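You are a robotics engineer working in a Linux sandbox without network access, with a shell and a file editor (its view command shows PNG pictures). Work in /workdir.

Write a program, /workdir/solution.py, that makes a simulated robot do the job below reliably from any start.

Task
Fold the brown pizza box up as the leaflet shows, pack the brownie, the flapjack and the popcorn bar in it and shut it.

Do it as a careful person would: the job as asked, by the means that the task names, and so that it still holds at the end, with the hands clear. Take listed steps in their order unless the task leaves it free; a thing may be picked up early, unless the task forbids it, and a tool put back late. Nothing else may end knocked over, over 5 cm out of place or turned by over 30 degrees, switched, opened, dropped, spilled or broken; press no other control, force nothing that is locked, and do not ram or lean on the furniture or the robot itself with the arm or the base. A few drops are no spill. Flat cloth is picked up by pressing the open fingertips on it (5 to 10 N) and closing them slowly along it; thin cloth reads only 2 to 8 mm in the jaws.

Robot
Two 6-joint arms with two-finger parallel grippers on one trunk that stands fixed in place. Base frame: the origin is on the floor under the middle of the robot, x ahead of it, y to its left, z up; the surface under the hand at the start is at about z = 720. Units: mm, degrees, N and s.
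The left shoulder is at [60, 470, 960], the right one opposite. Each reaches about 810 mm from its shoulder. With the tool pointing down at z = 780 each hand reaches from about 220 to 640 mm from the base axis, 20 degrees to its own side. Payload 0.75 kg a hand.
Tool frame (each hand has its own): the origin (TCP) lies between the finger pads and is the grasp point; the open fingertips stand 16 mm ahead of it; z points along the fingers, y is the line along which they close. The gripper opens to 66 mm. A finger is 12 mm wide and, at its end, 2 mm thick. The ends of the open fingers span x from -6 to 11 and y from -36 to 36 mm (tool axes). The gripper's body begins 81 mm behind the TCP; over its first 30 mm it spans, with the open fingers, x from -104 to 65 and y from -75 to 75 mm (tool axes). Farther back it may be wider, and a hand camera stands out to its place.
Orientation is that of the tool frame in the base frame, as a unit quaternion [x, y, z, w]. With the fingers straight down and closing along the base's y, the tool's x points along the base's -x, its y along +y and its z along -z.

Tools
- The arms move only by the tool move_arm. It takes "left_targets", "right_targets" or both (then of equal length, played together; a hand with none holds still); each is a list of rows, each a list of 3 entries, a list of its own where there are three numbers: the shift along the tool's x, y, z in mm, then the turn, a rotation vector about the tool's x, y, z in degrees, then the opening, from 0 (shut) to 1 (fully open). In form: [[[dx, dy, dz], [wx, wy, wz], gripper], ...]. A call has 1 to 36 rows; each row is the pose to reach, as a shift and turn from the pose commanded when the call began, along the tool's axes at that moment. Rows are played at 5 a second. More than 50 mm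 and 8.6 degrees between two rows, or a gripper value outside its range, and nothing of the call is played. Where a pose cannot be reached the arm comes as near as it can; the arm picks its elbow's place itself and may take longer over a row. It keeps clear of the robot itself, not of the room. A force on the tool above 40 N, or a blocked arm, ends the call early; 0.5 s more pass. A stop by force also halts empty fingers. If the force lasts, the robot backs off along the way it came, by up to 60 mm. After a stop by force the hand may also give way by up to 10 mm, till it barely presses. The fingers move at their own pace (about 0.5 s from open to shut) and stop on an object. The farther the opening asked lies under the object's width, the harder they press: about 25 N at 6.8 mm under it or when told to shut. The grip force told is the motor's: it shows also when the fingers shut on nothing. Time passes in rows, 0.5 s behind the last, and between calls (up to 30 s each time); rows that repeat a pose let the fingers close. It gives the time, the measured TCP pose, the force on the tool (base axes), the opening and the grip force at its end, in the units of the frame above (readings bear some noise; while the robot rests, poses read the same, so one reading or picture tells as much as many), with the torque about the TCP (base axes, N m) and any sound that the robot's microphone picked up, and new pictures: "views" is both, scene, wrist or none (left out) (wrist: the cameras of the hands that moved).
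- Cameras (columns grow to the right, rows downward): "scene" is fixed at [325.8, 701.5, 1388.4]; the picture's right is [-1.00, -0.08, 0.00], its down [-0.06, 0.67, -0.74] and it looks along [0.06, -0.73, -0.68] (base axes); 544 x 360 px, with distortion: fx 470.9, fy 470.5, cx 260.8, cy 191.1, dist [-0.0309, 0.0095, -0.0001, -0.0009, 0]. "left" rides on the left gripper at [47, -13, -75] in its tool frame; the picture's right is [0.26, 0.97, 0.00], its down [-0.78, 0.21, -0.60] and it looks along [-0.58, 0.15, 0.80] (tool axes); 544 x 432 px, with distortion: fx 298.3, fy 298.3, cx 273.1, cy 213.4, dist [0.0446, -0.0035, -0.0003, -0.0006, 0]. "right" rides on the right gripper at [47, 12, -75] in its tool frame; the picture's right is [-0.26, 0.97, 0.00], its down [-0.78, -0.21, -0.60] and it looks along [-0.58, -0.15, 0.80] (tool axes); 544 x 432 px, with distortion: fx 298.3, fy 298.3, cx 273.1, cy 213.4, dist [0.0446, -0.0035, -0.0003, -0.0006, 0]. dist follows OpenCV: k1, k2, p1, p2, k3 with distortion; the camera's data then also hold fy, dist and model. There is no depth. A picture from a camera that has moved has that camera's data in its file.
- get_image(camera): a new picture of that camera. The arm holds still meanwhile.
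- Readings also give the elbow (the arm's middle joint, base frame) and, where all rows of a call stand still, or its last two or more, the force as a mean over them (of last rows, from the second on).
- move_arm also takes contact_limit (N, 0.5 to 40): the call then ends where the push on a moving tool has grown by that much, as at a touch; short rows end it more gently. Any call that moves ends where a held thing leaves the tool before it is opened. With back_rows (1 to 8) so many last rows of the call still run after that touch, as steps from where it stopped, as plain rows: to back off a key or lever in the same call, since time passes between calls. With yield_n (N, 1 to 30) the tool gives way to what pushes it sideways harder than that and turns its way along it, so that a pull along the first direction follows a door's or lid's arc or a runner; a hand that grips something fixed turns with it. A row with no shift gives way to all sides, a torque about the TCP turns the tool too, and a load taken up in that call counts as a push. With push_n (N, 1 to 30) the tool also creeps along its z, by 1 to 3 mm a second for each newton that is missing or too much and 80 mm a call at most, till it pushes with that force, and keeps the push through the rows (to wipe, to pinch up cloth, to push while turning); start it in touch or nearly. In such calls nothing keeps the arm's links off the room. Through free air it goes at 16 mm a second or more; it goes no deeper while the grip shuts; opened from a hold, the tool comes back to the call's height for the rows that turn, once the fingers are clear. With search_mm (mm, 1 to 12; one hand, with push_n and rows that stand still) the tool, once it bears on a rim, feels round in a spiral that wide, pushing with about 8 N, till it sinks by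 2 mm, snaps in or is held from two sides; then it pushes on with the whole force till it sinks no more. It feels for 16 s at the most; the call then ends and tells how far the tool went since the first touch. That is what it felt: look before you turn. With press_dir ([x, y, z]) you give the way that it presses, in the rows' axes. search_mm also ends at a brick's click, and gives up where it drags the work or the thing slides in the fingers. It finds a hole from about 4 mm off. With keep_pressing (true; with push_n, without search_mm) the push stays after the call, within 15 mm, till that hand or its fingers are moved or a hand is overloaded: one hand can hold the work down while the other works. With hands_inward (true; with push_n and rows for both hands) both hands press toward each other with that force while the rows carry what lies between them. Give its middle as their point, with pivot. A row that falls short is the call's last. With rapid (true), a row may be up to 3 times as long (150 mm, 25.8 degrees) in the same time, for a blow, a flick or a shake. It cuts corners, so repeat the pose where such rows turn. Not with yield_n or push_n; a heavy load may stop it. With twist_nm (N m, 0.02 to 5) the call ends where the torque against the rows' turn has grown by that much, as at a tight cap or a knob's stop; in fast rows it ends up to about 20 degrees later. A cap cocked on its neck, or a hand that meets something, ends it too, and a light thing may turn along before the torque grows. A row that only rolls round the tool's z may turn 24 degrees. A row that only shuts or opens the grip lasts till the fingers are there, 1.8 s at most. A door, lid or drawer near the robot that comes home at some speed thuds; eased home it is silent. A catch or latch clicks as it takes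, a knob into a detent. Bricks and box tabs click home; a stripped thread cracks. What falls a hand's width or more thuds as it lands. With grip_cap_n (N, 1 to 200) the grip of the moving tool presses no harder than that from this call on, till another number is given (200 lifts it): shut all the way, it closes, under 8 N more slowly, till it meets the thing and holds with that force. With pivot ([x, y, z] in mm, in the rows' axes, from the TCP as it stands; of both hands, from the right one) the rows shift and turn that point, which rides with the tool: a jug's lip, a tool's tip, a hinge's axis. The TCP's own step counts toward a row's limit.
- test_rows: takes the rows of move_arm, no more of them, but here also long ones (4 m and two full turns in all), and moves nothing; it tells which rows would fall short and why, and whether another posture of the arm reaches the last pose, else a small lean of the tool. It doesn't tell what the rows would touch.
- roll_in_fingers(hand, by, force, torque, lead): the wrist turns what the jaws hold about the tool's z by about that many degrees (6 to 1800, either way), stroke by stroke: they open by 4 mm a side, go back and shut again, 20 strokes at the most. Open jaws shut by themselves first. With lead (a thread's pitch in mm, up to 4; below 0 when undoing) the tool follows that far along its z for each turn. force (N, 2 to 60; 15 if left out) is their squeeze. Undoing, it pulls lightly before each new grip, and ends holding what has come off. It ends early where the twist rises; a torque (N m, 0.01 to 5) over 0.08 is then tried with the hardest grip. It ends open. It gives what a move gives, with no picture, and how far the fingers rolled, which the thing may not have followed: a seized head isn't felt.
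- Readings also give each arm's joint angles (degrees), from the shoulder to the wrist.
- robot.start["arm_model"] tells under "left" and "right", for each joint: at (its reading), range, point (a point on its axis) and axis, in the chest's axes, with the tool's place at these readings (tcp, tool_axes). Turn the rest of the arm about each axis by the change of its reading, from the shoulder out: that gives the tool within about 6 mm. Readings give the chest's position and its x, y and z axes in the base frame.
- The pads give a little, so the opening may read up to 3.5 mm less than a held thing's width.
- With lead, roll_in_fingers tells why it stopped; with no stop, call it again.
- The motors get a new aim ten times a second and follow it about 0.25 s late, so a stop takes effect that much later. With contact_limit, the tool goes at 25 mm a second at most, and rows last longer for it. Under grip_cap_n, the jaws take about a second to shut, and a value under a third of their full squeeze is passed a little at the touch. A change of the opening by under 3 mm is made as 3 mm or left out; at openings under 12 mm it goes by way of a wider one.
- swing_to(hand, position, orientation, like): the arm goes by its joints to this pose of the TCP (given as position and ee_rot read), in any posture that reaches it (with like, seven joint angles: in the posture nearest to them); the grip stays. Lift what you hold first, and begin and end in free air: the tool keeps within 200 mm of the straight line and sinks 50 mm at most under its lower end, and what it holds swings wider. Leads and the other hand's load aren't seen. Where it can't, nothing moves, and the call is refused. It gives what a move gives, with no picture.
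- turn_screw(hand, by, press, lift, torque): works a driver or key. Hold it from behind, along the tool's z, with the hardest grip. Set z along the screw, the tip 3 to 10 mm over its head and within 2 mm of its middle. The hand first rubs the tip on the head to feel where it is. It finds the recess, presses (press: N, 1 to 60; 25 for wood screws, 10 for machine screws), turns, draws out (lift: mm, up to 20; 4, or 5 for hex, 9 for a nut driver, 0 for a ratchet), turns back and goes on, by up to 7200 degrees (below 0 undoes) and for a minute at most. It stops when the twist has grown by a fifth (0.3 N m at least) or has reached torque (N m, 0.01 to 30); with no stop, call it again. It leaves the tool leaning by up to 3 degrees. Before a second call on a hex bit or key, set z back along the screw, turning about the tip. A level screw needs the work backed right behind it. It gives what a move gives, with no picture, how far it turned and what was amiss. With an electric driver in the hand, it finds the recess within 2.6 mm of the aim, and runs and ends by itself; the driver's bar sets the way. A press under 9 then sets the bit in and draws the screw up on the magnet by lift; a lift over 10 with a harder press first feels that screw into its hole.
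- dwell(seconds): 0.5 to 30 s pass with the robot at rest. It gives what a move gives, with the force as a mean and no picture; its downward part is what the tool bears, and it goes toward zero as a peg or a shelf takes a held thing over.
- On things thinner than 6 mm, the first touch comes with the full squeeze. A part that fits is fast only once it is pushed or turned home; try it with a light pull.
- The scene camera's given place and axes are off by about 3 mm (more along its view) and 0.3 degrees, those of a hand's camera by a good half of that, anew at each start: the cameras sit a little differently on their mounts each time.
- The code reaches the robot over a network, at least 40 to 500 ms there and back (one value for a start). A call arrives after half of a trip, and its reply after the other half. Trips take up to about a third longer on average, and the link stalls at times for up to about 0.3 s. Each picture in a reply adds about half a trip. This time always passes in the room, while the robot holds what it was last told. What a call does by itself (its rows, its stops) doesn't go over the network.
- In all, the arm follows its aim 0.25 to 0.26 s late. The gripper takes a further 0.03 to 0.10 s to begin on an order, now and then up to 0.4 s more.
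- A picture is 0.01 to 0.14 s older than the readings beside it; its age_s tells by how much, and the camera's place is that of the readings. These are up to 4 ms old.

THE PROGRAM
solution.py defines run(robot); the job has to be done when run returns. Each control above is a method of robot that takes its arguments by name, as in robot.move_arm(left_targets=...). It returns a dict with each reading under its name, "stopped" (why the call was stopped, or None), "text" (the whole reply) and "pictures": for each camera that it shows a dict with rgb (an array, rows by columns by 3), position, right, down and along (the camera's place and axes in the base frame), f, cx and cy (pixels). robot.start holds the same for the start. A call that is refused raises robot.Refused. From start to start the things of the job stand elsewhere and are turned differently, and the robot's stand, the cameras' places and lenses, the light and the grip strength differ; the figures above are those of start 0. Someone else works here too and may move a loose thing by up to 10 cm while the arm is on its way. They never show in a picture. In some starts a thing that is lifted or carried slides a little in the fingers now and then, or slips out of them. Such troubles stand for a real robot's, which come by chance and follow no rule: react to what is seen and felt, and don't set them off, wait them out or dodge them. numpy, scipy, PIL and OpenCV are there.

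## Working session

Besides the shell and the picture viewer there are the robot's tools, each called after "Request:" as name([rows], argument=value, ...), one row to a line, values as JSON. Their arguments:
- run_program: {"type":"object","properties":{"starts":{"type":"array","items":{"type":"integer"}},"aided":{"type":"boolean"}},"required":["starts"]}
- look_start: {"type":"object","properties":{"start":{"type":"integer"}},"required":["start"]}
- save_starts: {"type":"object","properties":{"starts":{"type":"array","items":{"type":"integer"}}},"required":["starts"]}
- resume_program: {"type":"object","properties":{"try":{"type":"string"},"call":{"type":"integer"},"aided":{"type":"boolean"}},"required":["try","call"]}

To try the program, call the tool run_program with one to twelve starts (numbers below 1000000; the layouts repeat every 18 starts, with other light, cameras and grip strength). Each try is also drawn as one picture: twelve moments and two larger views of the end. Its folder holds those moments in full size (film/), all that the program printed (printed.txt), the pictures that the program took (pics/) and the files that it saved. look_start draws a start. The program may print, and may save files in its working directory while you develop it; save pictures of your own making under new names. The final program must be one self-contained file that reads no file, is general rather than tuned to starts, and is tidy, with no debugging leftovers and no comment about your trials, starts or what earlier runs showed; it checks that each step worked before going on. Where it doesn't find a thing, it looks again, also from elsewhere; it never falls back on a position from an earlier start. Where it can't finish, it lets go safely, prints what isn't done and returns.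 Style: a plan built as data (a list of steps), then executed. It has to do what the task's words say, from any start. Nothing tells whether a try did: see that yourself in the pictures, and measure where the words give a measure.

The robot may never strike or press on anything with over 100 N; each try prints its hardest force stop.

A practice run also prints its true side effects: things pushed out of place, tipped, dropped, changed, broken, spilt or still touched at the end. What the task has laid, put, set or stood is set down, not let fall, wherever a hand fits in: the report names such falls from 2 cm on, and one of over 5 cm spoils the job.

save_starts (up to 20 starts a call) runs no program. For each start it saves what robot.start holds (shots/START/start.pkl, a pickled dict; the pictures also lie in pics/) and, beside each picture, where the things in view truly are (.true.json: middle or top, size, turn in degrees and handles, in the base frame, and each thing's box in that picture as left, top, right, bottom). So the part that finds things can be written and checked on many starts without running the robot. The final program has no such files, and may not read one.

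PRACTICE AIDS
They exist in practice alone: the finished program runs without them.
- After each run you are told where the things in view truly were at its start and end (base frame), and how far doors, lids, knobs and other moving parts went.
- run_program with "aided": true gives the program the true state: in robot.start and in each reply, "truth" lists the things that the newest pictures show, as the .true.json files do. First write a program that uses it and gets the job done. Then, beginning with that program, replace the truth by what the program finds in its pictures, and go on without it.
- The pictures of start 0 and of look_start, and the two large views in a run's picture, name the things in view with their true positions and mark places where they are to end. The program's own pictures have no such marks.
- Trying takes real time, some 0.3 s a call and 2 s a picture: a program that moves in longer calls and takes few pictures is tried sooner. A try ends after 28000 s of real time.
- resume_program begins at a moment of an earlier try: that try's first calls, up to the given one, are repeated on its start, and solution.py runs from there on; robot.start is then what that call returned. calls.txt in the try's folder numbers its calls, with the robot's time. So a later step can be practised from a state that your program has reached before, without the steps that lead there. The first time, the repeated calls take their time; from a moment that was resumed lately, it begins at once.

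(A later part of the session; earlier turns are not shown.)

```bash
cd /workdir && cat src/p1_kin.py src/p2_box.py src/p3_view.py
```

```text
"""Folds the pizza box, packs the three bars and shuts the lid.

Lengths are in mm, forces in N; angles are in degrees, joint angles in radians.
"""
import cv2
import numpy as np
from scipy.linalg import block_diag
from scipy.spatial.transform import Rotation

TABLE_Z = 720.0
HANDS = ("left", "right")


# ---------------------------------------------------------------- geometry

def vec(*values):
    return np.array(values, float)


def unit(v):
    return v / np.maximum(np.linalg.norm(v, axis=-1, keepdims=True), 1e-9)


def sin(angle):
    return np.sin(np.radians(angle))


def cos(angle):
    return np.cos(np.radians(angle))


def spin(rotvec):
    """Rotation matrix of a rotation vector in radians."""
    return cv2.Rodrigues(np.asarray(rotvec, float))[0]


def turn(axis, angle):
    return spin(np.radians(angle) * np.asarray(axis, float))


def rotvec(matrix):
    return Rotation.from_matrix(matrix).as_rotvec()


X, Y, Z = np.eye(3)


# -------------------------------------------------------------- kinematics

SHOULDER = {"left": vec(60, 470, 960), "right": vec(60, -470, 960)}
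UPPER_ARM, FOREARM, HAND_LENGTH = vec(59.55, 0, 300), 300.0, 199.75
JOINT_SIGNS = {"left": vec(-1, 1, 1, -1, 1, -1), "right": np.ones(6)}
JOINT_LOW = np.radians([-170, -98, 24, -170, 8, -171])
JOINT_HIGH = np.radians([170, 68, 168, 170, 122, 171])
FULL_OPEN = 66.0


def chain(hand, q):
    """Tool position and rotation, and a point and an axis for each joint."""
    waist = spin(Z * q[0])
    fore = waist @ spin(Y * (q[1] + q[2]))
    rolled = fore @ spin(Z * q[3])
    rot = rolled @ spin(Y * q[4]) @ spin(Z * q[5])
    shoulder = SHOULDER[hand]
    elbow = shoulder + waist @ spin(Y * q[1]) @ UPPER_ARM
    wrist = elbow + FOREARM * fore[:, 2]
    points = np.array([shoulder, shoulder, elbow, wrist, wrist, wrist])
    axes = np.array([Z, waist[:, 1], waist[:, 1], fore[:, 2], rolled[:, 1], rot[:, 2]])
    return wrist + HAND_LENGTH * rot[:, 2], rot, points, axes


def forward(hand, q):
    return chain(hand, q)[:2]


def jacobian(hand, q, point=(0, 0, 0)):
    pos, rot, points, axes = chain(hand, q)
    return np.vstack([np.cross(axes, pos + rot @ point - points).T, axes.T])


def inverse(hand, pos, rot):
    """Joint angles with the elbow up; a pose beyond reach gives a stretched arm."""
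    wrist = pos - HAND_LENGTH * rot[:, 2] - SHOULDER[hand]
    upper, crank = np.linalg.norm(UPPER_ARM), np.arctan2(UPPER_ARM[0], UPPER_ARM[2])
    bend = np.arccos(np.clip((wrist @ wrist - upper ** 2 - FOREARM ** 2) / (2 * upper * FOREARM), -1, 1))
    waist = np.arctan2(wrist[1], wrist[0])
    lift = (np.arctan2(np.hypot(*wrist[:2]), wrist[2]) - crank
            - np.arctan2(FOREARM * np.sin(bend), upper + FOREARM * np.cos(bend)))
    m = (spin(Z * waist) @ spin(Y * (lift + bend + crank))).T @ rot
    return vec(waist, lift, bend + crank, np.arctan2(m[1, 2], m[0, 2]),
               np.arccos(np.clip(m[2, 2], -1, 1)), np.arctan2(m[2, 1], -m[2, 0]))


def within_limits(q):
    return bool(np.all(q >= JOINT_LOW) and np.all(q <= JOINT_HIGH))


def read_joints(reply, hand):
    """The joint readings, sharpened with the finer reading of the tool's pose."""
    q = np.radians(np.delete(reply[hand + "_joint angles"], 2)) * JOINT_SIGNS[hand]
    pos, rot = forward(hand, q)
    read_rot = Rotation.from_quat(reply[hand + "_ee_rot"]).as_matrix()
    noise = np.repeat([0.1, 7e-4], 3)
    error = np.r_[reply[hand + "_position"] - pos, rotvec(read_rot @ rot.T)] / noise
    jac = jacobian(hand, q) / noise[:, None]
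    return q + np.linalg.solve(jac.T @ jac + np.eye(6) / 6e-4 ** 2, jac.T @ error)


# ----------------------------------------------------------- the box's shape
# Box frame: origin on the table under the middle of the bottom, u across the
# box, v toward the lid, z up. "near" is the side at +u, "far" the one at -u.

CARD = 3.0
SIDE_U, EAR_V, WALL_V, WALL = 86.5, 88.2, 91.6, 49.2
LID_V, FLAP_V, WING_U = 140.9, 313.8, 82.5


def mirrored(half):
    return half + [(-u, v) for u, v in half[::-1]]


def panel_table():
    """Name, parent and outline of each panel; the outline's last side is its hinge."""
    rows = [
        ("bottom", None, mirrored([(SIDE_U, -WALL_V), (SIDE_U, WALL_V)])),
        ("front", "bottom", mirrored([(SIDE_U, -WALL_V), (SIDE_U, -140.6)])),
        ("top", "front", mirrored([(83.0, -140.6), (83.0, -147.5)])),
        ("inner", "top", mirrored([(82.5, -147.5), (82.5, -192.7)])),
        ("back", "bottom", mirrored([(SIDE_U, WALL_V), (SIDE_U, LID_V)])),
        ("lid", "back", mirrored([(WING_U, LID_V), (WING_U, FLAP_V)])),
        ("flap", "lid", mirrored([(76.0, FLAP_V), (66.0, 352.5)])),
    ]
    for side, sign in (("near", 1), ("far", -1)):
        for name, parent, outline in (
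                (" side", "bottom", [(SIDE_U, -EAR_V), (135.7, -EAR_V), (135.7, EAR_V), (SIDE_U, EAR_V)]),
                (" front ear", side + " side", [(88.8, -EAR_V), (88.8, -147), (123, -147), (134, -127), (134, -EAR_V)]),
                (" back ear", side + " side", [(88.8, EAR_V), (88.8, 143.6), (123, 143.6), (134, 124), (134, EAR_V)]),
                (" wing", "lid", [(WING_U, 145), (100, 157), (112, 172), (121, 191), (121, 296), (WING_U, 310)])):
            rows.append((side + name, parent, [(sign * u, v) for u, v in outline]))
    return rows


class Panel:
    def __init__(self, name, parent, outline):
        self.name, self.parent = name, parent
        self.corners = np.array([(u, v, CARD / 2) for u, v in outline])
        outward = unit(np.cross(np.roll(self.corners, -1, 0) - self.corners, Z))
        self.outward = outward * np.sign(outward[0] @ (self.corners[0] - self.corners.mean(0)))
        self.axis = np.cross(Z, self.outward[-1])


PANELS = [Panel(*row) for row in panel_table()]
INDEX = {panel.name: i for i, panel in enumerate(PANELS)}
PARENT = np.array([INDEX.get(panel.parent, 0) for panel in PANELS])
CARRIES = np.linalg.matrix_power(np.eye(len(PANELS)) + np.eye(len(PANELS))[PARENT].T, 3) > 0
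SLOTS = [((sign * 30, v), (sign * 66, v), out) for sign in (1, -1) for v, out in ((-87.0, Y), (-82.2, -Y))]


class Box:
    """The box's place (x, y, yaw) followed by the angle of each hinge."""
    SIZE = 2 + len(PANELS)

    def __init__(self, state):
        self.state = np.array(state, float)
        self.yaw = self.state[2]
        self.origin, self.axes = vec(*self.state[:2], TABLE_Z), turn(Z, self.yaw)
        rots, shifts = [self.axes], [self.origin]
        for panel, parent, angle in zip(PANELS[1:], PARENT[1:], self.state[3:]):
            rots.append(rots[parent] @ turn(panel.axis, angle))
            shifts.append(shifts[parent] + (rots[parent] - rots[-1]) @ panel.corners[0])
        self.rots, self.shifts = np.array(rots), np.array(shifts)

    def __getitem__(self, name):
        return self.state[2 + INDEX[name]]

    def folded(self, angles):
        state = self.state.copy()
        for name, angle in angles.items():
            state[2 + INDEX[name]] = angle
        return Box(state)

    def to_base(self, point):
        return self.origin + np.asarray(point, float) @ self.axes.T

    def to_box(self, point):
        return (point - self.origin) @ self.axes

    def on_panel(self, name, u, v, above=0.0):
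        """Where the blank's point (u, v) now lies, in the box frame."""
        i = INDEX[name]
        return self.to_box(self.rots[i] @ vec(u, v, CARD / 2 + above) + self.shifts[i])

    def corners(self, name):
        i = INDEX[name]
        return PANELS[i].corners @ self.rots[i].T + self.shifts[i]

    def hides(self, eye, points):
        """Which of the points lie behind a panel, seen from the eye."""
        hidden = np.zeros(len(points), bool)
        distance = np.linalg.norm(points - eye, axis=1)
        for panel, rot, shift in zip(PANELS, self.rots, self.shifts):
            start, ends = (eye - shift) @ rot, (points - shift) @ rot
            share = (CARD / 2 - start[2]) / (ends[:, 2] - start[2] + 1e-9)
            hits = start + share[:, None] * (ends - start)
            inside = (((hits[:, None] - panel.corners) * panel.outward).sum(2) < 1.0).all(1)
            hidden |= inside & (share > 0) & ((1 - share) * distance > 0) & (abs(ends[:, 2] - CARD / 2) > CARD)
        return hidden


class Strokes:
    """The box's cut edges and creases, divided into short straight strokes."""
    LENGTH, SAMPLES = 17.0, 9

    def __init__(self):
        sides = [(0, vec(*a, CARD / 2), vec(*b, CARD / 2), out, False) for a, b, out in SLOTS]
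        for i, panel in enumerate(PANELS):
            children = [child for child in PANELS if child.parent == panel.name]
            for k, (a, b, out) in enumerate(zip(panel.corners, np.roll(panel.corners, -1, 0), panel.outward)):
                if not any(child.outward[-1] @ out < -0.999 for child in children):
                    sides.append((i, a, b, out, k == len(panel.corners) - 1))
        rows = []
        for i, a, b, out, crease in sides:
            count = round(np.linalg.norm(b - a) / self.LENGTH)
            for k in range(count):
                shares = (k + np.linspace(0.08, 0.92, self.SAMPLES)) / count
                rows.append((i, a + shares[:, None] * (b - a), out, crease))
        self.panel, self.points, self.outward, self.crease = map(np.array, zip(*rows))

    def seen_from(self, box, eye):
        """Both rims of each stroke in its panel's frame, and which strokes show as dark lines."""
        sight = np.einsum("nij,ni->nj", box.rots[self.panel], eye - box.shifts[self.panel]) - self.points.mean(1)
        face = np.sign(sight[:, 2])
        cut_shows = ((sight * self.outward).sum(1) > 0) & ~self.crease
        bend = np.r_[0, box.state[3:]][self.panel]
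        inset = np.where(self.crease & (face > 0), np.tan(np.radians(np.clip(bend, 0, 120)) / 2), 0)
        upper = self.points + (CARD / 2 * (face[:, None] * Z - inset[:, None] * self.outward))[:, None]
        lower = upper - (CARD * face * cut_shows)[:, None, None] * Z
        return np.stack([upper, lower], 1), self.crease & (abs(bend) < 25)

    def place(self, box, rims, chosen):
        panel = self.panel[chosen]
        return np.einsum("nij,nabj->nabi", box.rots[panel], rims[chosen]) + box.shifts[panel][:, None, None]


STROKES = Strokes()


# ----------------------------------------------------------------- pictures

TIP = vec(3.5, 0, 16)


def block(xs, ys, zs):
    return np.array([(x, y, z) for x in xs for y in ys for z in zs], float)


def finger_shape(sign, opening):
    sections = (((-1.5, 9), (0, 2), 16), ((-24, 21), (5, 27), -38), ((-30, 21), (5, 27), -72))
    return np.vstack([block(xs, [sign * (opening / 2 + y) for y in ys], [z]) for xs, ys, z in sections])


def hand_shapes(opening):
    """Convex pieces of a hand in its tool frame, the two fingers first."""
    return [finger_shape(1, opening), finger_shape(-1, opening), block((-40, 24), (-76, 76), (-72, -100)),
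            block((-50, 22), (-26, 26), (-100, -215)), block((-112, -45), (-24, 24), (-92, -145)),
            block((20, 66), (-24, 24), (-68, -98))]


class View:
    """One picture with its camera's place, and how strongly lines show in it."""

    def __init__(self, name, reply):
        picture = reply["pictures"][name]
        self.name, self.rgb = name, np.asarray(picture["rgb"], np.uint8)
        self.lens = np.array([[picture["f"], 0, picture["cx"]],
                              [0, picture.get("fy", picture["f"]), picture["cy"]], [0, 0, 1]])
        self.distortion = np.array(picture.get("dist", np.zeros(5)), float)
        self.eye = np.array(picture["position"], float)
        self.axes = spin(rotvec(np.column_stack([picture[key] for key in ("right", "down", "along")])))
        self.joints = {hand: read_joints(reply, hand) for hand in HANDS}
        self.opening = {hand: reply[hand + "_grip_width"] for hand in HANDS}
        pos, rot = forward(name, self.joints[name]) if name in HANDS else (np.zeros(3), np.eye(3))
        self.mount = (self.eye - pos) @ rot, rot.T @ self.axes
        self.clear = np.ones(self.rgb.shape[:2], np.uint8)
        self.filter()

    def filter(self):
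        red, green, blue = np.log(self.rgb.astype(np.float32) + 8).transpose(2, 0, 1)
        light = (red + green + blue) / 3
        slopes = []
        for channel, blur, least in ((light, 1.1, 2e-3), (green - blue, 1.6, 7e-4), (red - green, 1.6, 5e-4)):
            down, across = np.gradient(cv2.GaussianBlur(channel, (0, 0), blur))
            noise = max(1.5 * min(np.median(abs(across)), np.median(abs(down))), least)
            slopes.append((across / noise, down / noise))
        self.slopes = [np.dstack(part).astype(np.float32) for part in zip(*slopes)]
        self.bends = []
        for blur in (1.6, 3.2):
            down, across = np.gradient(cv2.GaussianBlur(light, (0, 0), blur))
            bend = np.dstack([np.gradient(across, axis=1), np.gradient(across, axis=0), np.gradient(down, axis=0)])
            self.bends.append((bend * blur ** 2 / 0.003).astype(np.float32))

    def project(self, points):
        local = (points - self.eye) @ self.axes
        x, y = np.moveaxis(local[..., :2] / np.maximum(local[..., 2:], 1.0), -1, 0)
        k1, k2, p1, p2 = self.distortion[:4]
        r = np.minimum(x * x + y * y, 2.5)
        gain = 1 + k1 * r + k2 * r * r + np.clip(2 * (p1 * y + p2 * x), -0.01, 0.01)
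        return np.stack([x * gain + p2 * r, y * gain + p1 * r], -1) * self.lens.diagonal()[:2] + self.lens[:2, 2]

    def cover(self, shapes):
        """Marks the pixels as unusable that these convex shapes may hide."""
        self.clear[:] = 1
        for shape in shapes:
            depth = (shape - self.eye) @ self.axes[:, 2] - 8
            ahead = depth > 0
            cuts = [a + (b - a) * da / (da - db) for a, da in zip(shape[ahead], depth[ahead])
                    for b, db in zip(shape[~ahead], depth[~ahead])]
            if ahead.any():
                pixels = np.clip(self.project(np.array([*shape[ahead], *cuts])), -2e4, 2e4)
                cv2.fillConvexPoly(self.clear, cv2.convexHull(pixels.astype(np.int32)), 0)
        self.clear = cv2.erode(self.clear, np.ones((11, 11), np.uint8), borderValue=0)

    @staticmethod
    def sample(image, pixels):
        flat = pixels.reshape(-1, 2).astype(np.float32)
        grid = np.resize(flat, (len(flat) // 512 + 1, 512, 2))
        values = cv2.remap(image, grid, None, cv2.INTER_LINEAR).reshape(-1, *image.shape[2:])
        return values[:len(flat)].reshape(pixels.shape[:-1] + image.shape[2:])

    def strength(self, pixels, dark):
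        """How far strokes (..., rim, sample, 2) stand out of the noise; nan where they are covered."""
        along = pixels[..., 0, -1, :] - pixels[..., 0, 0, :]
        ny, nx = np.moveaxis(unit(along) * (1, -1), -1, 0)
        across, down = (self.sample(slope, pixels).mean(-2) for slope in self.slopes)
        step = np.linalg.norm(across * nx[..., None, None] + down * ny[..., None, None], axis=-1)
        fine, coarse = (self.sample(bend, pixels[..., 0, :, :]).mean(-2) for bend in self.bends)
        share = np.clip(np.linalg.norm(along, axis=-1) / 12 - 0.7, 0, 1)[..., None]
        valley = ((fine + share * (coarse - fine)) * np.stack([nx * nx, 2 * nx * ny, ny * ny], -1)).sum(-1)
        usable = self.sample(self.clear, pixels[..., 0, ::4, :]).all(-1)
        return np.where(usable, np.where(dark, np.maximum(valley, 0), np.sqrt(step).mean(-1) ** 2), np.nan)

    def offsets(self, pixels, dark, reach):
        """For each stroke its normal, the way along that to the line in the picture, and a weight."""
        normal = stroke_normals(pixels)
        ways = np.linspace(-1, 1, 41) * np.maximum(2.5 * reach, 4)[:, None]
        shifted = pixels[:, None] + (ways[..., None] * normal[:, None])[:, :, None, None]
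        level = self.strength(shifted, dark[:, None])
        before, here, after = level[:, :-2], level[:, 1:-1], level[:, 2:]
        merit = np.where((here >= before) & (here > after), conviction(here) * here ** 0.25, 0)
        best = (merit * np.exp(-0.5 * (ways[:, 1:-1] / np.maximum(1.3 * reach, 2)[:, None]) ** 2)).argmax(1)
        rows = np.arange(len(best))
        a, b, c = before[rows, best], here[rows, best], after[rows, best]
        way = ways[rows, best + 1] + (ways[:, 1] - ways[:, 0]) * 0.5 * (a - c) / (a - 2 * b + c - 1e-9)
        found = merit[rows, best] > 0
        return normal, np.where(found, way, 0), np.where(found, conviction(b), 0)

    def peaks(self, pixels, dark):
        """From 0 to 1: how surely a line lies right on each stroke."""
        ways = vec(-5, -3.5, 3.5, 5, -1, 0, 1)[:, None] * stroke_normals(pixels)[:, None]
        level = np.nan_to_num(self.strength(pixels[:, None] + ways[:, :, None, None], dark[:, None]))
        return conviction(np.maximum(level[:, 4:].max(1) - 0.5 * level[:, :4].mean(1), 0))


def stroke_normals(pixels):
    return unit(pixels[:, 0, -1] - pixels[:, 0, 0])[:, ::-1] * (-1, 1)


def conviction(strength):
    return strength ** 3 / (strength ** 3 + 2.5 ** 3)
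```

```bash
cd /workdir && cat src/p4_track.py src/p5_rig.py
```

```text
# ------------------------------------------- tracking the box and the arms

def fingertip_strokes(opening):
    """The outline of both fingertips as the hand's own camera sees it."""
    upper, lower = vec(8.0, opening / 2 + 0.2, 16.9), vec(-1.6, opening / 2 + 0.2, 16.3)
    lines = [(upper, lower - upper)]
    for k in range(3):
        for start, way in ((lower, vec(-0.37, 0.105, -1) * 9), (upper + 2.6 * Y, vec(0.2, 0.44, -1) * 9)):
            lines.append((start + k * way, way))
    points = np.array([start + np.linspace(0.15, 0.85, 9)[:, None] * way for start, way in lines])
    return np.stack([np.vstack([points, points * (1, -1, 1)])] * 2, 1)


def pixel_rates(view, points, normals):
    """Pixels along each normal for each mm that its point moves."""
    return np.stack([((view.project(points + d) - view.project(points)) * normals).sum(1) for d in np.eye(3)], 1)


def measure_mount(view):
    """The hand camera's place in the tool frame, corrected by where the fingertips show."""
    given, view.axes = view.mount
    points, shift = fingertip_strokes(view.opening[view.name]), np.zeros(3)
    slopes, view.slopes = view.slopes, [slope / 6 for slope in view.slopes]
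    for reach in (9, 7, 5, 3, 2, 1.5):
        view.eye = given + shift
        normals, ways, weights = view.offsets(view.project(points), np.zeros(len(points), bool),
                                              np.full(len(points), reach))
        rates, step = -pixel_rates(view, points.mean((1, 2)), normals), np.zeros(3)
        for _ in range(4):
            trust = weights / (1 + ((ways - rates @ step) / (0.5 * reach)) ** 2)
            step = np.linalg.solve((rates.T * trust) @ rates + np.eye(3) / 9, rates.T @ (trust * ways) - shift / 9)
        shift += step
    view.slopes = slopes
    return given + shift, view.axes


def arm_shapes(hand, q, opening):
    """Convex pieces of a whole arm in the base frame, the two fingers first."""
    pos, rot, points, axes = chain(hand, q)
    shapes = [pos + shape @ rot.T for shape in hand_shapes(opening)]
    for a, b in ((points[1], points[2]), (points[2], points[3])):
        along = unit(b - a)
        frame = np.array([along, axes[1], np.cross(along, axes[1])])
        shapes.append(a + block((-35, np.linalg.norm(b - a) + 20), (-45, 45), (-35, 35)) @ frame)
    return shapes


def joint_error_spread(hand):
    """The readings of the joints are off by some degrees, yet the fingertips by a few mm only."""
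    q = inverse(hand, vec(380, 0.3 * SHOULDER[hand][1], 800), np.diag([-1.0, 1, -1]))
    rates = np.radians(jacobian(hand, q)[:3]) / 7.0
    return np.linalg.inv(np.diag(vec(1.2, 1.2, 2, 3, 3, 4) ** -2) + rates.T @ rates)


class Tracker:
    """Estimates the box's state together with the errors of the arms' and cameras' readings."""
    BOX = slice(0, Box.SIZE)
    PART = {name: slice(Box.SIZE + 6 * k, Box.SIZE + 6 * k + 6) for k, name in enumerate((*HANDS, "scene"))}
    PLAY = vec(1.0, 1.0, 1.0, 0.3, 0.3, 0.3)

    def __init__(self, mounts):
        self.mounts = mounts
        self.spread = block_diag(np.eye(Box.SIZE) * 0.01, *map(joint_error_spread, HANDS),
                                 np.diag(vec(3, 3, 4, 0.3, 0.3, 0.3) ** 2))
        self.state = np.zeros(len(self.spread))
        self.play = {hand: np.zeros(6) for hand in HANDS}
        self.screens = []

    @property
    def box(self):
        return Box(self.state[self.BOX])

    def expect(self, box, doubt):
        """Takes the box to be about in this state; a doubt of zero keeps what is known."""
        self.state[self.BOX] = box.state
        for i in np.flatnonzero(doubt):
            self.spread[i, i] += doubt[i] ** 2

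    def true_joints(self, hand, q, state=None):
        return q + np.radians((self.state if state is None else state)[self.PART[hand]])

    def aim(self, view, state=None, play=None):
        """Puts the view's camera in its true place; gives a point and its twist per unit of each error."""
        state = self.state if state is None else state
        per_degree = np.diag([1, 1, 1, *[np.radians(1)] * 3])
        if view.name in HANDS:
            play = self.play[view.name] if play is None else play
            q = self.true_joints(view.name, view.joints[view.name], state)
            pos, rot = forward(view.name, q)
            pos, rot = pos + play[:3], spin(np.radians(play[3:])) @ rot
            view.eye, view.axes = pos + rot @ self.mounts[view.name][0], rot @ self.mounts[view.name][1]
            return pos, np.hstack([np.radians(jacobian(view.name, q)), per_degree])
        error = state[self.PART["scene"]]
        view.eye, view.axes = view.mount[0] + error[:3], spin(np.radians(error[3:])) @ view.mount[1]
        return view.eye, np.hstack([per_degree, np.zeros((6, 6))])

    def prepare(self, view):
        self.aim(view, play=np.zeros(6))
        shapes = list(self.screens)
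        for hand in HANDS:
            pieces = arm_shapes(hand, self.true_joints(hand, view.joints[hand]), view.opening[hand])
            shapes += pieces[:2] if hand == view.name else pieces
        view.cover(shapes)
        return view

    @staticmethod
    def strokes_in(view, box, panels=None):
        """The strokes that the view shows: their numbers, middles and pixels, and which are dark lines."""
        rims, dark = STROKES.seen_from(box, view.eye)
        chosen = np.arange(len(dark)) if panels is None else np.flatnonzero(panels[STROKES.panel])
        points = STROKES.place(box, rims, chosen)
        pixels, middles = view.project(points), points[:, 0].mean(1)
        shown = view.sample(view.clear, pixels[:, 0, ::4]).all(1) & ((middles - view.eye) @ view.axes[:, 2] > 30)
        shown &= np.linalg.norm(pixels[:, 0, -1] - pixels[:, 0, 0], axis=1) > 2.5
        shown[shown] = ~box.hides(view.eye, middles[shown])
        return chosen[shown], middles[shown], pixels[shown], dark[chosen[shown]]

    @staticmethod
    def box_rates(box, chosen, middles, rates):
        """Pixels that each stroke moves for each unit of the box's state."""
        columns = [rates[:, 0], rates[:, 1], np.cross(middles - box.origin, rates)[:, 2] * np.radians(1)]
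        for i, panel in enumerate(PANELS[1:], 1):
            moment = np.cross(middles - box.corners(panel.name)[0], rates) @ box.rots[i] @ panel.axis
            columns.append(moment * np.radians(1) * CARRIES[i, STROKES.panel[chosen]])
        return np.stack(columns, 1)

    def refine(self, views, rounds=9, unknown_place=False):
        """Draws the model onto the pictures' lines, searching ever nearer as the doubt shrinks."""
        known = len(self.state)
        prior = np.r_[self.state, np.zeros(6 * len(views))]
        window = np.diag(np.r_[np.zeros(known), np.tile(self.PLAY ** 2, len(views))])
        window[:known, :known] = self.spread
        firmness = np.linalg.inv(window + np.diag(np.arange(len(prior)) < 3) * 1e4 * unknown_place)
        state = prior.copy()
        for _ in range(rounds):
            box, parts = Box(state[self.BOX]), []
            for k, view in enumerate(views):
                own = np.arange(known + 6 * k, known + 6 * k + 6)
                centre, twists = self.aim(view, state, state[own])
                chosen, middles, pixels, dark = self.strokes_in(view, box)
                if len(chosen) == 0:
                    continue
                rates = pixel_rates(view, middles, stroke_normals(pixels))
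                jac = np.zeros((len(chosen), len(state)))
                jac[:, self.BOX] = self.box_rates(box, chosen, middles, rates)
                jac[:, np.r_[self.PART[view.name], own]] = -np.hstack([rates, np.cross(middles - centre, rates)]) @ twists
                noise = np.hypot(0.7, 0.5 * np.linalg.norm(rates, axis=1))
                reach = np.minimum(np.sqrt(((jac @ window) * jac).sum(1) + noise ** 2), 14)
                parts.append((jac, noise, reach, *view.offsets(pixels, dark, reach)[1:]))
            if not parts:
                return
            jac, noise, reach, ways, weights = map(np.concatenate, zip(*parts))
            step = np.zeros(len(state))
            for narrow in (1.5, 1.0, 0.7, 0.5, 0.4):
                width = np.maximum(narrow * reach, 1.7 * noise)
                trust = 0.4 * weights / noise ** 2 / (1 + ((ways - jac @ step) / width) ** 2) ** 2
                spread = np.linalg.inv(firmness + (jac.T * (trust * 1.7 * noise / width)) @ jac)
                step = spread @ (jac.T @ (trust * 1.7 * noise / width * ways) + firmness @ (prior - state))
            state += step
            window = 0.4 * window + 0.6 * spread
        self.state, self.spread = state[:known], spread[:known, :known]
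        for view, play in zip(views, state[known:].reshape(-1, 6)):
            self.play[view.name] = play
            self.aim(view)

    def support(self, views, box, panels=None):
        """The conviction of each of the box's strokes that the views should show."""
        found = [np.zeros(0)]
        for view in views:
            chosen, _, pixels, dark = self.strokes_in(view, box, panels)
            if len(chosen):
                found.append(view.peaks(pixels, dark))
        return np.concatenate(found)


def blank_candidates(view, count=3):
    """Likely places (x, y, yaw) of the flat blank, from its creases and edges in a plan of the table."""
    scale, half = 2.5, 200
    centre = view.eye + view.axes[:, 2] * (TABLE_Z + CARD - view.eye[2]) / view.axes[2, 2]
    grid = np.dstack([*np.meshgrid(*[np.arange(-half, half) * scale] * 2), np.zeros((2 * half, 2 * half))])
    light = cv2.GaussianBlur(np.log(view.rgb.astype(np.float32).mean(2) + 8), (0, 0), 1.0)
    light[view.clear == 0] = np.nan
    corner = vec(-145, -205)
    patterns = np.zeros((2, 2, 230, 116), np.float32)
    for points, outward, crease in zip(STROKES.points, STROKES.outward, STROKES.crease):
        slit = abs(abs(points[0, 0]) - SIDE_U) < 3
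        if abs(outward).max() > 0.99:
            ends = np.round((points[[0, -1], :2] - corner) / scale).astype(int)
            cv2.line(patterns[int(abs(outward[1]) > 0.5), int(crease or slit)], *ends.tolist(), 1)
    found = []
    for yaw in range(0, 180, 3):
        plan = view.sample(np.pad(light, ((0, 1), (0, 1))), view.project(centre + grid @ turn(Z, yaw).T))
        plan[plan < 1] = np.nan
        scores = [0, 0]
        for axis in (0, 1):
            smooth = cv2.GaussianBlur(plan, (0, 0), sigmaX=(0.8, 2.5)[axis], sigmaY=(2.5, 0.8)[axis])
            slope = np.gradient(smooth, axis=1 - axis)
            lines = (0.5 * np.minimum(abs(slope) / 0.015, 1), np.clip(np.gradient(slope, axis=1 - axis) / 0.01, 0, 1))
            for line, pattern in zip(lines, patterns[axis]):
                line = np.nan_to_num(line - np.nanmean(line)).astype(np.float32)
                pattern = cv2.GaussianBlur(pattern, (0, 0), 1.2) - cv2.GaussianBlur(pattern, (0, 0), 5)
                for flip in (0, 1):
                    scores[flip] += cv2.matchTemplate(np.rot90(line, 2 * flip).copy(), pattern, cv2.TM_CCORR)
        for flip, score in enumerate(scores):
            _, best, _, at = cv2.minMaxLoc(score)
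            place = centre + turn(Z, yaw + 180 * flip)[:, :2] @ ((np.array(at) - half + flip) * scale - corner)
            found.append((best, vec(*place[:2], yaw + 180 * flip)))
    picked = []
    for _, place in sorted(found, key=lambda item: -item[0]):
        if all(np.linalg.norm((place - other) * (1, 1, 3)) > 25 for other in picked):
            picked.append(place)
    return picked[:count]


# ---------------------------------------------------------- moving the arms

JOINT_FRICTION = np.radians([0.22, 0.65, 0.45, 0.15, 0.15, 0.35])
JOINT_STIFFNESS = vec(90, 380, 300, 95, 50, 10.4) * 1000
MOST_ROWS = 36


class Trouble(Exception):
    """A move or a step did not go as planned."""


class Pose:
    """A true pose of a tool, the opening of its jaws and the force that it is to exert."""

    def __init__(self, pos, rot, opening, push=(0, 0, 0)):
        self.pos, self.rot, self.opening, self.push = pos, rot, opening, np.asarray(push, float)

    def but(self, shift=(0, 0, 0), opening=None, push=None):
        return Pose(self.pos + shift, self.rot, self.opening if opening is None else opening,
                    self.push if push is None else push)

    def toward(self, other, share):
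        return Pose(self.pos + share * (other.pos - self.pos), self.rot @ spin(share * rotvec(self.rot.T @ other.rot)),
                    other.opening, self.push + share * (other.push - self.push))

    def rows_to(self, other, pace):
        angle = np.degrees(np.linalg.norm(rotvec(self.rot.T @ other.rot)))
        return int(max(np.linalg.norm(other.pos - self.pos) / pace, angle / min(2 + pace / 4, 6.5),
                       np.linalg.norm(other.push - self.push) / 5)) + 1


class Arm:
    """Turns true poses into commands, allowing for reading errors, friction and the joints' softness."""

    def __init__(self, hand, tracker, reply):
        self.hand, self.tracker = hand, tracker
        self.droop = np.radians([0, 1.0, 0, 0, 0.2, 0])
        self.restart(reply, FULL_OPEN)

    def measured(self, reply):
        true = self.tracker.true_joints(self.hand, read_joints(reply, self.hand))
        return Pose(*forward(self.hand, true), reply[self.hand + "_grip_width"])

    def restart(self, reply, opening):
        self.joints, self.sense = read_joints(reply, self.hand), np.zeros(6)
        self.command = forward(self.hand, self.joints)
        self.pose = self.measured(reply).but(opening=opening)

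    def readings_for(self, pose):
        return inverse(self.hand, pose.pos, pose.rot) - self.tracker.true_joints(self.hand, 0)

    def reaches(self, pose):
        return within_limits(self.readings_for(pose))

    def swing(self, goal):
        """The way to the goal along which all joints turn evenly."""
        a, b = (inverse(self.hand, pose.pos, pose.rot) for pose in (self.pose, goal))
        shares = np.linspace(0, 1, int(np.degrees(abs(b - a).max()) / 12) + 2)[1:]
        return [Pose(*forward(self.hand, a + share * (b - a)), goal.opening) for share in shares]

    def rows(self, poses):
        start, axes = self.command
        rows = []
        for self.pose in poses:
            joints = self.readings_for(self.pose)
            self.sense = np.clip(self.sense + (joints - self.joints) / np.radians(0.15), -1, 1)
            self.joints = joints
            give = jacobian(self.hand, joints, TIP)[:3].T @ self.pose.push / JOINT_STIFFNESS
            pos, rot = self.command = forward(self.hand, joints - self.droop + self.sense * JOINT_FRICTION + give)
            rows.append([((pos - start) @ axes).tolist(), np.degrees(rotvec(axes.T @ rot)).tolist(),
                         float(np.clip(self.pose.opening / FULL_OPEN, 0, 1))])
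        return rows

    def learn(self, reply):
        """Called at rest in free air: what the joints still lack is asked for from now on."""
        self.droop += 0.8 * (read_joints(reply, self.hand) - self.joints)


class Rig:
    """Both arms and the cameras."""

    def __init__(self, robot):
        self.robot, self.reply = robot, robot.start
        self.tracker = Tracker({hand: measure_mount(View(hand, robot.start)) for hand in HANDS})
        self.arms = {hand: Arm(hand, self.tracker, robot.start) for hand in HANDS}

    def measured(self, hand):
        return self.arms[hand].measured(self.reply)

    def move(self, paths, pace=30.0, hold=0, free=False, **options):
        """Plays a list of poses for each hand; the k-th poses of both are reached together."""
        poses = {hand: [self.arms[hand].pose] for hand in paths}
        for k in range(max(map(len, paths.values()))):
            legs = {hand: (poses[hand][-1], path[min(k, len(path) - 1)]) for hand, path in paths.items()}
            count = max(a.rows_to(b, pace) for a, b in legs.values())
            for hand, (a, b) in legs.items():
                poses[hand] += [a.toward(b, (i + 1) / count) for i in range(count)]
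        poses = {hand: path[1:] + path[-1:] * hold for hand, path in poses.items()}
        for hand, path in poses.items():
            if not all(map(self.arms[hand].reaches, path)):
                raise Trouble(f"the {hand} arm does not reach")
        total = max(map(len, poses.values()))
        for first in range(0, total, MOST_ROWS):
            targets = {hand + "_targets": self.arms[hand].rows(path[first:first + MOST_ROWS])
                       for hand, path in poses.items()}
            quiet = {"views": "none"} if first + MOST_ROWS < total else {}
            self.reply = self.robot.move_arm(**targets, **{**options, **quiet})
            if self.reply["stopped"] or "short" in self.reply["text"]:
                for hand in paths:
                    self.arms[hand].restart(self.reply, self.arms[hand].pose.opening)
                raise Trouble(f"a move was cut short ({self.reply['stopped']})")
        if free:
            for hand in paths:
                if not self.arms[hand].pose.push.any():
                    self.arms[hand].learn(self.reply)

    def views(self, *cameras):
        """These cameras' pictures, from the last reply if it has them."""
        replies = [self.reply if name in self.reply.get("pictures", {}) else self.robot.get_image(camera=name)
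                   for name in cameras]
        return [self.tracker.prepare(View(name, {**self.reply, **reply})) for name, reply in zip(cameras, replies)]
```

```bash
cd /workdir && cat dev/hook.py dev/x0.py dev/e5.py dev/tail.py; cat tmp/base.py tmp/dry.py tmp/v.py
```

```text
# ---- development recorder
import pickle, time, copy, traceback
np.set_printoptions(precision=1, suppress=True, linewidth=200)
def LOG(*a):
    with open('log.txt','a') as f: print(*a,file=f)
SH={'front wall':'front','wall top':'top','inner wall':'inner','back wall':'back','lid':'lid','lid flap':'flap','right side':'near side','right front ear':'near front ear','right back ear':'near back ear','right lid wing':'near wing','left side':'far side','left front ear':'far front ear','left back ear':'far back ear','left lid wing':'far wing'}
def ABB(n): return ''.join(w[0] for w in n.split()).upper() if ' ' in n else n
class Rec:
    tag=''
    def __init__(s,robot):
        s.r=robot; s.start=robot.start; s.Refused=robot.Refused; s.n=0; s.rig=None; s.ang={}; s.box=None; s.note('start',robot.start,{})
    def note(s,name,r,k):
        o=''
        if r.get('pictures') and r.get('truth'):
            T={t['name'][16:]:t for t in r['truth'] if t['name'].startswith('brown p')}
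            if '' in T: o=f"TRUE {T['']['centre']} {T['']['yaw']%360} t{T['']['tilt']} "; s.box=vec(*T['']['centre'][:2],T['']['yaw']%360)
            for n,t in T.items():
                if n in SH: s.ang[SH[n]]=t['now']
            o+=' '.join(f"{ABB(SH[n])}={t['now']:.0f}" for n,t in T.items() if n in SH and abs(t['now'])>.6)
        e=''; want={}
        for h in HANDS:
            if h+'_targets' in k and s.rig:
                a=s.rig.arms[h]; B=s.rig.tracker.box.axes; want[h]=(a.command,a.joints,a.sense,a.droop.copy(),a.pose.push)
                m=a.measured(r); tz=vec(*[min((m.pos+m.rot@vec(x,sg*m.opening/2,z))[2]-720 for x,z in((-1.6,16.3),(8,16.9))) for sg in(-1,1)])
                if tz.max()<8: e+=f"z{tz} "
                e+=f"{h[0]}{len(k[h+'_targets'])}: e{(a.measured(r).pos-a.pose.pos)@B} F{(vec(*r[h+'_wrist_force'])@B).round()} T{(vec(*r[h+'_torque'])@m.rot)[0]:.2f} g{r[h+'_grip_width']}/{r[h+'_gripper_force']} "
        extra=[l for l in r.get('text','').split('\n') if l and not l.startswith(('left_','right_','chest','time','left joints','right joints','taken'))]
        LOG(s.n,f"t{r.get('time',0):.0f}",Rec.tag,name[:3],e,o,('!! '+str(extra)[:200]) if r.get('stopped') or extra else '')
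        d=dict(r,tag=Rec.tag,n=s.n,want=want,pictures={c:dict(p,rgb=None) for c,p in r.get('pictures',{}).items()},track=(s.rig.tracker.state.copy(),s.rig.tracker.spread.astype('f4'),s.rig.tracker.mounts) if s.rig else None)
        with open('log.pkl','ab') as f: pickle.dump(d,f)
        for c,p in r.get('pictures',{}).items(): cv2.imwrite(f'{c}_{s.n:03d}_{Rec.tag.replace(" ","")}.jpg',p['rgb'][...,::-1],[1,98,cv2.IMWRITE_JPEG_SAMPLING_FACTOR,cv2.IMWRITE_JPEG_SAMPLING_FACTOR_444])
    def __getattr__(s,name):
        def call(**k):
            r=getattr(s.r,name)(**k); s.n+=1; s.note(name,r,k); return r
        return call
def EST(tr): b=tr.box; return f"EST {b.state[:3]} "+' '.join(f"{ABB(p.name)}={b[p.name]:.0f}" for p in PANELS[1:] if abs(b[p.name])>.6)
_reaches=Arm.reaches
def reaches_logged(self,pose):
    ok=_reaches(self,pose)
    if not ok: Arm.last_miss=(Rec.tag,self.hand,np.degrees(self.readings_for(pose)))
    return ok
Arm.reaches=reaches_logged
def tool(ydir,lean=0,az=0):
    y=vec(cos(ydir),sin(ydir),0)
    return turn(vec(-sin(az),cos(az),0),lean)@np.column_stack([np.cross(y,-Z),y,-Z])
class XP:
    def __init__(s,robot):
        s.rec=Rec(robot); s.rig=s.rec.rig=Rig(s.rec); s.tr=s.rig.tracker
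    def find(s):
        rig=s.rig; tr=s.tr; Rec.tag='find'
        for h,p in(('left',vec(330,230,930)),('right',vec(330,-150,960))):
            R=tool(90,0); rig.reply=s.rec.swing_to(hand=h,position=p.tolist(),orientation=Rotation.from_matrix(R).as_quat().tolist())
            a=rig.arms[h]; a.restart(rig.reply,66); a.command=(p,R)
        v,=rig.views('right'); best=[]
        for c in blank_candidates(v):
            t=copy.deepcopy(tr); t.expect(Box(np.r_[c,np.zeros(14)]),[5,5,2]); t.refine([v],unknown_place=True); best.append((t.support([v],t.box).sum(),t))
        tr.__dict__.update(max(best,key=lambda b:b[0])[1].__dict__); LOG([b[0] for b in best],EST(tr))
        for p,R in(((0,40,170),tool(235,15,130)),((-20,60,130),tool(190,20,90)),((-30,30,100),tool(165,5,180))):
            s.go('cal',right=[s.P(p,R,66)],free=True,look=['right'])
    def P(s,p,R,g,tip=0,F=(0,0,0),gc=None):
        b=s.box if hasattr(s,'box') else s.tr.box; R=b.axes@R
        return Pose(b.to_base(p)-R@(TIP+Y*tip*g/2),R,g if gc is None else gc,b.axes@vec(*F))
    def go(s,tag,look=(),doubt=None,ang=None,pic=None,**k):
        Rec.tag=tag; paths={h:k.pop(h) for h in HANDS if h in k}
        if look or pic: k['views']=pic or 'wrist'; k['hold']=k.get('hold',1)
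        s.rig.move(paths,**k)
        if look:
            vs=s.rig.views(*look)
            if doubt is not None:
                s.tr.expect(s.tr.box.folded(s.rec.ang),np.r_[doubt,[3*(abs(s.rec.ang.get(p.name,0))>1) for p in PANELS[1:]]])
            s.tr.refine(vs); s.box=s.tr.box; LOG('     ',EST(s.tr),'sup %.2f'%s.tr.support(vs,s.box).mean())
from scipy.optimize import brentq
def edge(L,d,th,phi):
    s,z=d+L*cos(th)+1.4*sin(th),L*sin(th)-1.4*cos(th)-0.8
    h=-s*sin(phi)+z*cos(phi); return s*cos(phi)+z*sin(phi)-.105*h,h
def run(robot):
    b=XP(robot); b.find(); v=0; L=49.2; d=13.5
    def P(z,phi,g,gc,f,du=0,fu=0): return b.P((86.5-d-du,v,z),tool(180,-phi,0),g,1,(-fu,0,-f),gc)
    def opening(h,phi): return edge(L,d,brentq(lambda t:edge(L,d,t,phi)[1]-h,-10,90+phi),phi)[0]
    b.go('above',right=[P(100,-2.6,66,66,0)],free=True,look=['right'])
    b.go('above',right=[P(15,-2.6,66,66,0)],free=True,look=['right'])
    b.go('down',right=[P(2,-2.6,66,66,0),P(2,-2.6,66,66,20)],pace=6,hold=1)
    N=lambda a:np.interp(a,[25,45],[20,13]); du=0
    for k,th in enumerate((0,25)):
        g,h=edge(L,d,th,-2.6)
        b.go('pinch',right=[P(2,-2.6,g,0,20,du)],hold=4,grip_cap_n=12)
        for A in ((-2,-1,0,2,4,8),(13,18),(23,28),(33,38,43)):
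            b.go(f'a{A[-1]}',right=[P(2,a,opening(h,a),0,N(a),du) for a in A],pace=8,pic='wrist' if A[-1]==43 else None)
        if b.rec.ang['near side']<10: return
        if k==1: break
        b.go('open',right=[P(2,43,66,66,10,du),P(2,20,66,66,10,du),P(2,-2.6,66,66,15,du),P(2,-2.6,66,66,20,du)],pace=15,pic='wrist')
    b.go('close',right=[P(2,43,g,0,13,du) for g in (42,38,34)],pace=8,pic='wrist',hold=3)
    b.go('close',right=[P(2,a,g,0,13,du) for a,g in ((35,30),(25,25),(15,20),(6,14))],pace=8,pic='wrist',hold=3)
    for phi,hold in((6,0),(6,50),(6,150),(25,2),(45,2)):
        if hold: b.go('close',right=[P(2,phi,40,40,10,du),P(2,phi,13,0,13,du)],pace=8,pic='wrist',hold=hold)
        b.go('open',right=[P(2,phi,60,60,10,du),P(2,3,60,60,10,du)],pace=12,pic='wrist',hold=2)
    b.go('up',right=[P(80,0,66,66,0,du)],free=True,pic='wrist')
    b.go('wait',right=[P(80,0,66,66,0,du)],hold=70,pic='wrist')
_run=run
def run(robot):
    try: _run(robot)
    except Exception as e: LOG('EXC',traceback.format_exc()[-600:],getattr(Arm,'last_miss','')); print('EXC',str(e)[:80],getattr(Arm,'last_miss',''))
import glob,pickle,sys,time
sys.path.insert(0,'/workdir/tmp')
for f in sorted(glob.glob('/workdir/src/p*.py')): exec(compile(open(f).read(),f,'exec'))
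from mont import mont
np.set_printoptions(precision=2,suppress=True,linewidth=220)
def loadall(p):
    L=[]
    with open(p,'rb') as f:
        while 1:
            try: L.append(pickle.load(f))
            except EOFError: return L
CEN={'front wall':(0,-116.2),'wall top':(0,-144.2),'right side':(111.1,0),'left side':(-111.1,0),'inner wall':(0,-171.5),'back wall':(0,116.3),'lid':(0,227.4),'':(0,0),'left front ear':(-111,-117.6),'right front ear':(111,-117.6),'left back ear':(-111,115.85),'right back ear':(111,115.85)}
def flat_truth(things):
    T={t['name'][16:]:t for t in things if t['name'].startswith('brown p')}
    a=np.array([complex(*CEN[k]) for k in CEN if k in T]); b=np.array([complex(*T[k]['centre'][:2]) for k in CEN if k in T])
    yaw=np.angle(((b-b.mean())*np.conj(a-a.mean())).sum()); t=b.mean()-a.mean()*np.exp(1j*yaw); return vec(t.real,t.imag,np.degrees(yaw)%360)
def overlay(tr,v,box=None,sc=1):
    im=cv2.resize((255*(v.rgb[...,::-1]/255)**.75).astype('uint8'),None,fx=sc,fy=sc,interpolation=cv2.INTER_CUBIC); ch,m,px,dark=tr.strokes_in(v,box or tr.box)
    if len(ch):
        for p,c in zip(px,v.peaks(px,dark)): cv2.line(im,*(((p[0,[2,-3]]+.5)*sc-.5)*16).astype(int).tolist(),(0,int(255*c),int(255*(1-c))),1,cv2.LINE_AA,4)
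    return im
def rundir(n): return sorted(glob.glob(f'/workdir/runs/{n}*'))[-1]
def withpics(d,r):
    for c,p in r['pictures'].items(): p['rgb']=cv2.imread(glob.glob(f"{d}/{c}_{r['n']:03d}_*.jpg")[0])[...,::-1]
    return r
def tracker_at(r):
    t=Tracker(r['track'][2]); t.state=r['track'][0].copy(); t.spread=r['track'][1].astype(float); return t
# mock dry run: kinematics only, vision replaced by the truth
import sys,os,pickle,json,numpy as np
from scipy.spatial.transform import Rotation as Rot
st=sys.argv[1]
class Mock:
    class Refused(Exception): pass
    def __init__(s):
        s.start=pickle.load(open(f'/workdir/shots/{st}/start.pkl','rb')); s.start['truth']=[t for c in('scene','left','right') for t in json.load(open(f'/workdir/shots/{st}/pics/000_{c}.true.json'))['things']]
        s.s=dict(s.start); s.s['text']='time'; s.s['stopped']=None; s.rows=0; s.calls=0
    def put(s,h,p,R):
        s.s[h+'_position']=list(p); s.s[h+'_ee_rot']=R.as_quat()
        s.s[h+'_joint angles']=np.insert(np.degrees(M['inverse'](h,np.array(p),R.as_matrix()))*([-1,1,1,-1,1,-1] if h=='left' else 1),2,0)
    def swing_to(s,hand,position,orientation): s.put(hand,position,Rot.from_quat(orientation)); return dict(s.s)
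    def get_image(s,camera): return dict(s.s)
    def move_arm(s,**k):
        for h in('left','right'):
            if h+'_targets' in k:
                T=k[h+'_targets']; d,w,g=T[-1]; R=Rot.from_quat(s.s[h+'_ee_rot']); n=len(T)
                for a,b in zip([[[0,0,0],[0,0,0],0]]+T,T):
                    assert np.linalg.norm(np.subtract(a[0],b[0]))<50 and np.degrees((Rot.from_rotvec(a[1],degrees=True).inv()*Rot.from_rotvec(b[1],degrees=True)).magnitude())<8.6,('row too long',a,b)
                s.put(h,s.s[h+'_position']+R.apply(d),R*Rot.from_rotvec(w,degrees=True)); s.s[h+'_grip_width']=round(66*g,1)
        s.rows+=n; s.calls+=1
        return dict(s.s)
os.makedirs('/tmp/dry',exist_ok=True); os.chdir('/tmp/dry'); os.system('rm -f /tmp/dry/*')
M={}; exec(compile(open('/workdir/solution.py').read(),'solution.py','exec'),M); m=Mock()
t=[t for t in m.start['truth'] if t['name']=='brown pizza box'][0]
M['blank_candidates']=lambda v:[np.r_[t['centre'][:2],t['yaw']%360]]; M['Tracker'].refine=lambda *a,**k:None
try: M['run'](m)
except M['Trouble'] as e: print('TROUBLE',e,getattr(M['Arm'],'last_miss',''))
print('dry ok',m.calls,'calls',m.rows/5,'s')
import sys,glob,re; sys.path.insert(0,'tmp')
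from mont import *
d=sorted(glob.glob('runs/'+sys.argv[1]+'*'))[-1]
f=[x for pat in sys.argv[2].split(',') for x in sorted(glob.glob(d+'/'+pat+'*.jpg'))]
cols=int(sys.argv[3]) if len(sys.argv)>3 else 3; sc=float(sys.argv[4]) if len(sys.argv)>4 else 1
ims=[(255*(cv2.imread(i)/255)**.75).astype('uint8') for i in f]
if len(sys.argv)>5:
    x0,y0,x1,y1=map(int,sys.argv[5].split(',')); ims=[i[y0:y1,x0:x1] for i in ims]
ims=[cv2.resize(i,None,fx=sc,fy=sc,interpolation=cv2.INTER_CUBIC if sc>1 else cv2.INTER_AREA) for i in ims]
mont(ims,'tmp/a.png',cols,1,[x.split('/')[-1][:-4] for x in f])
```

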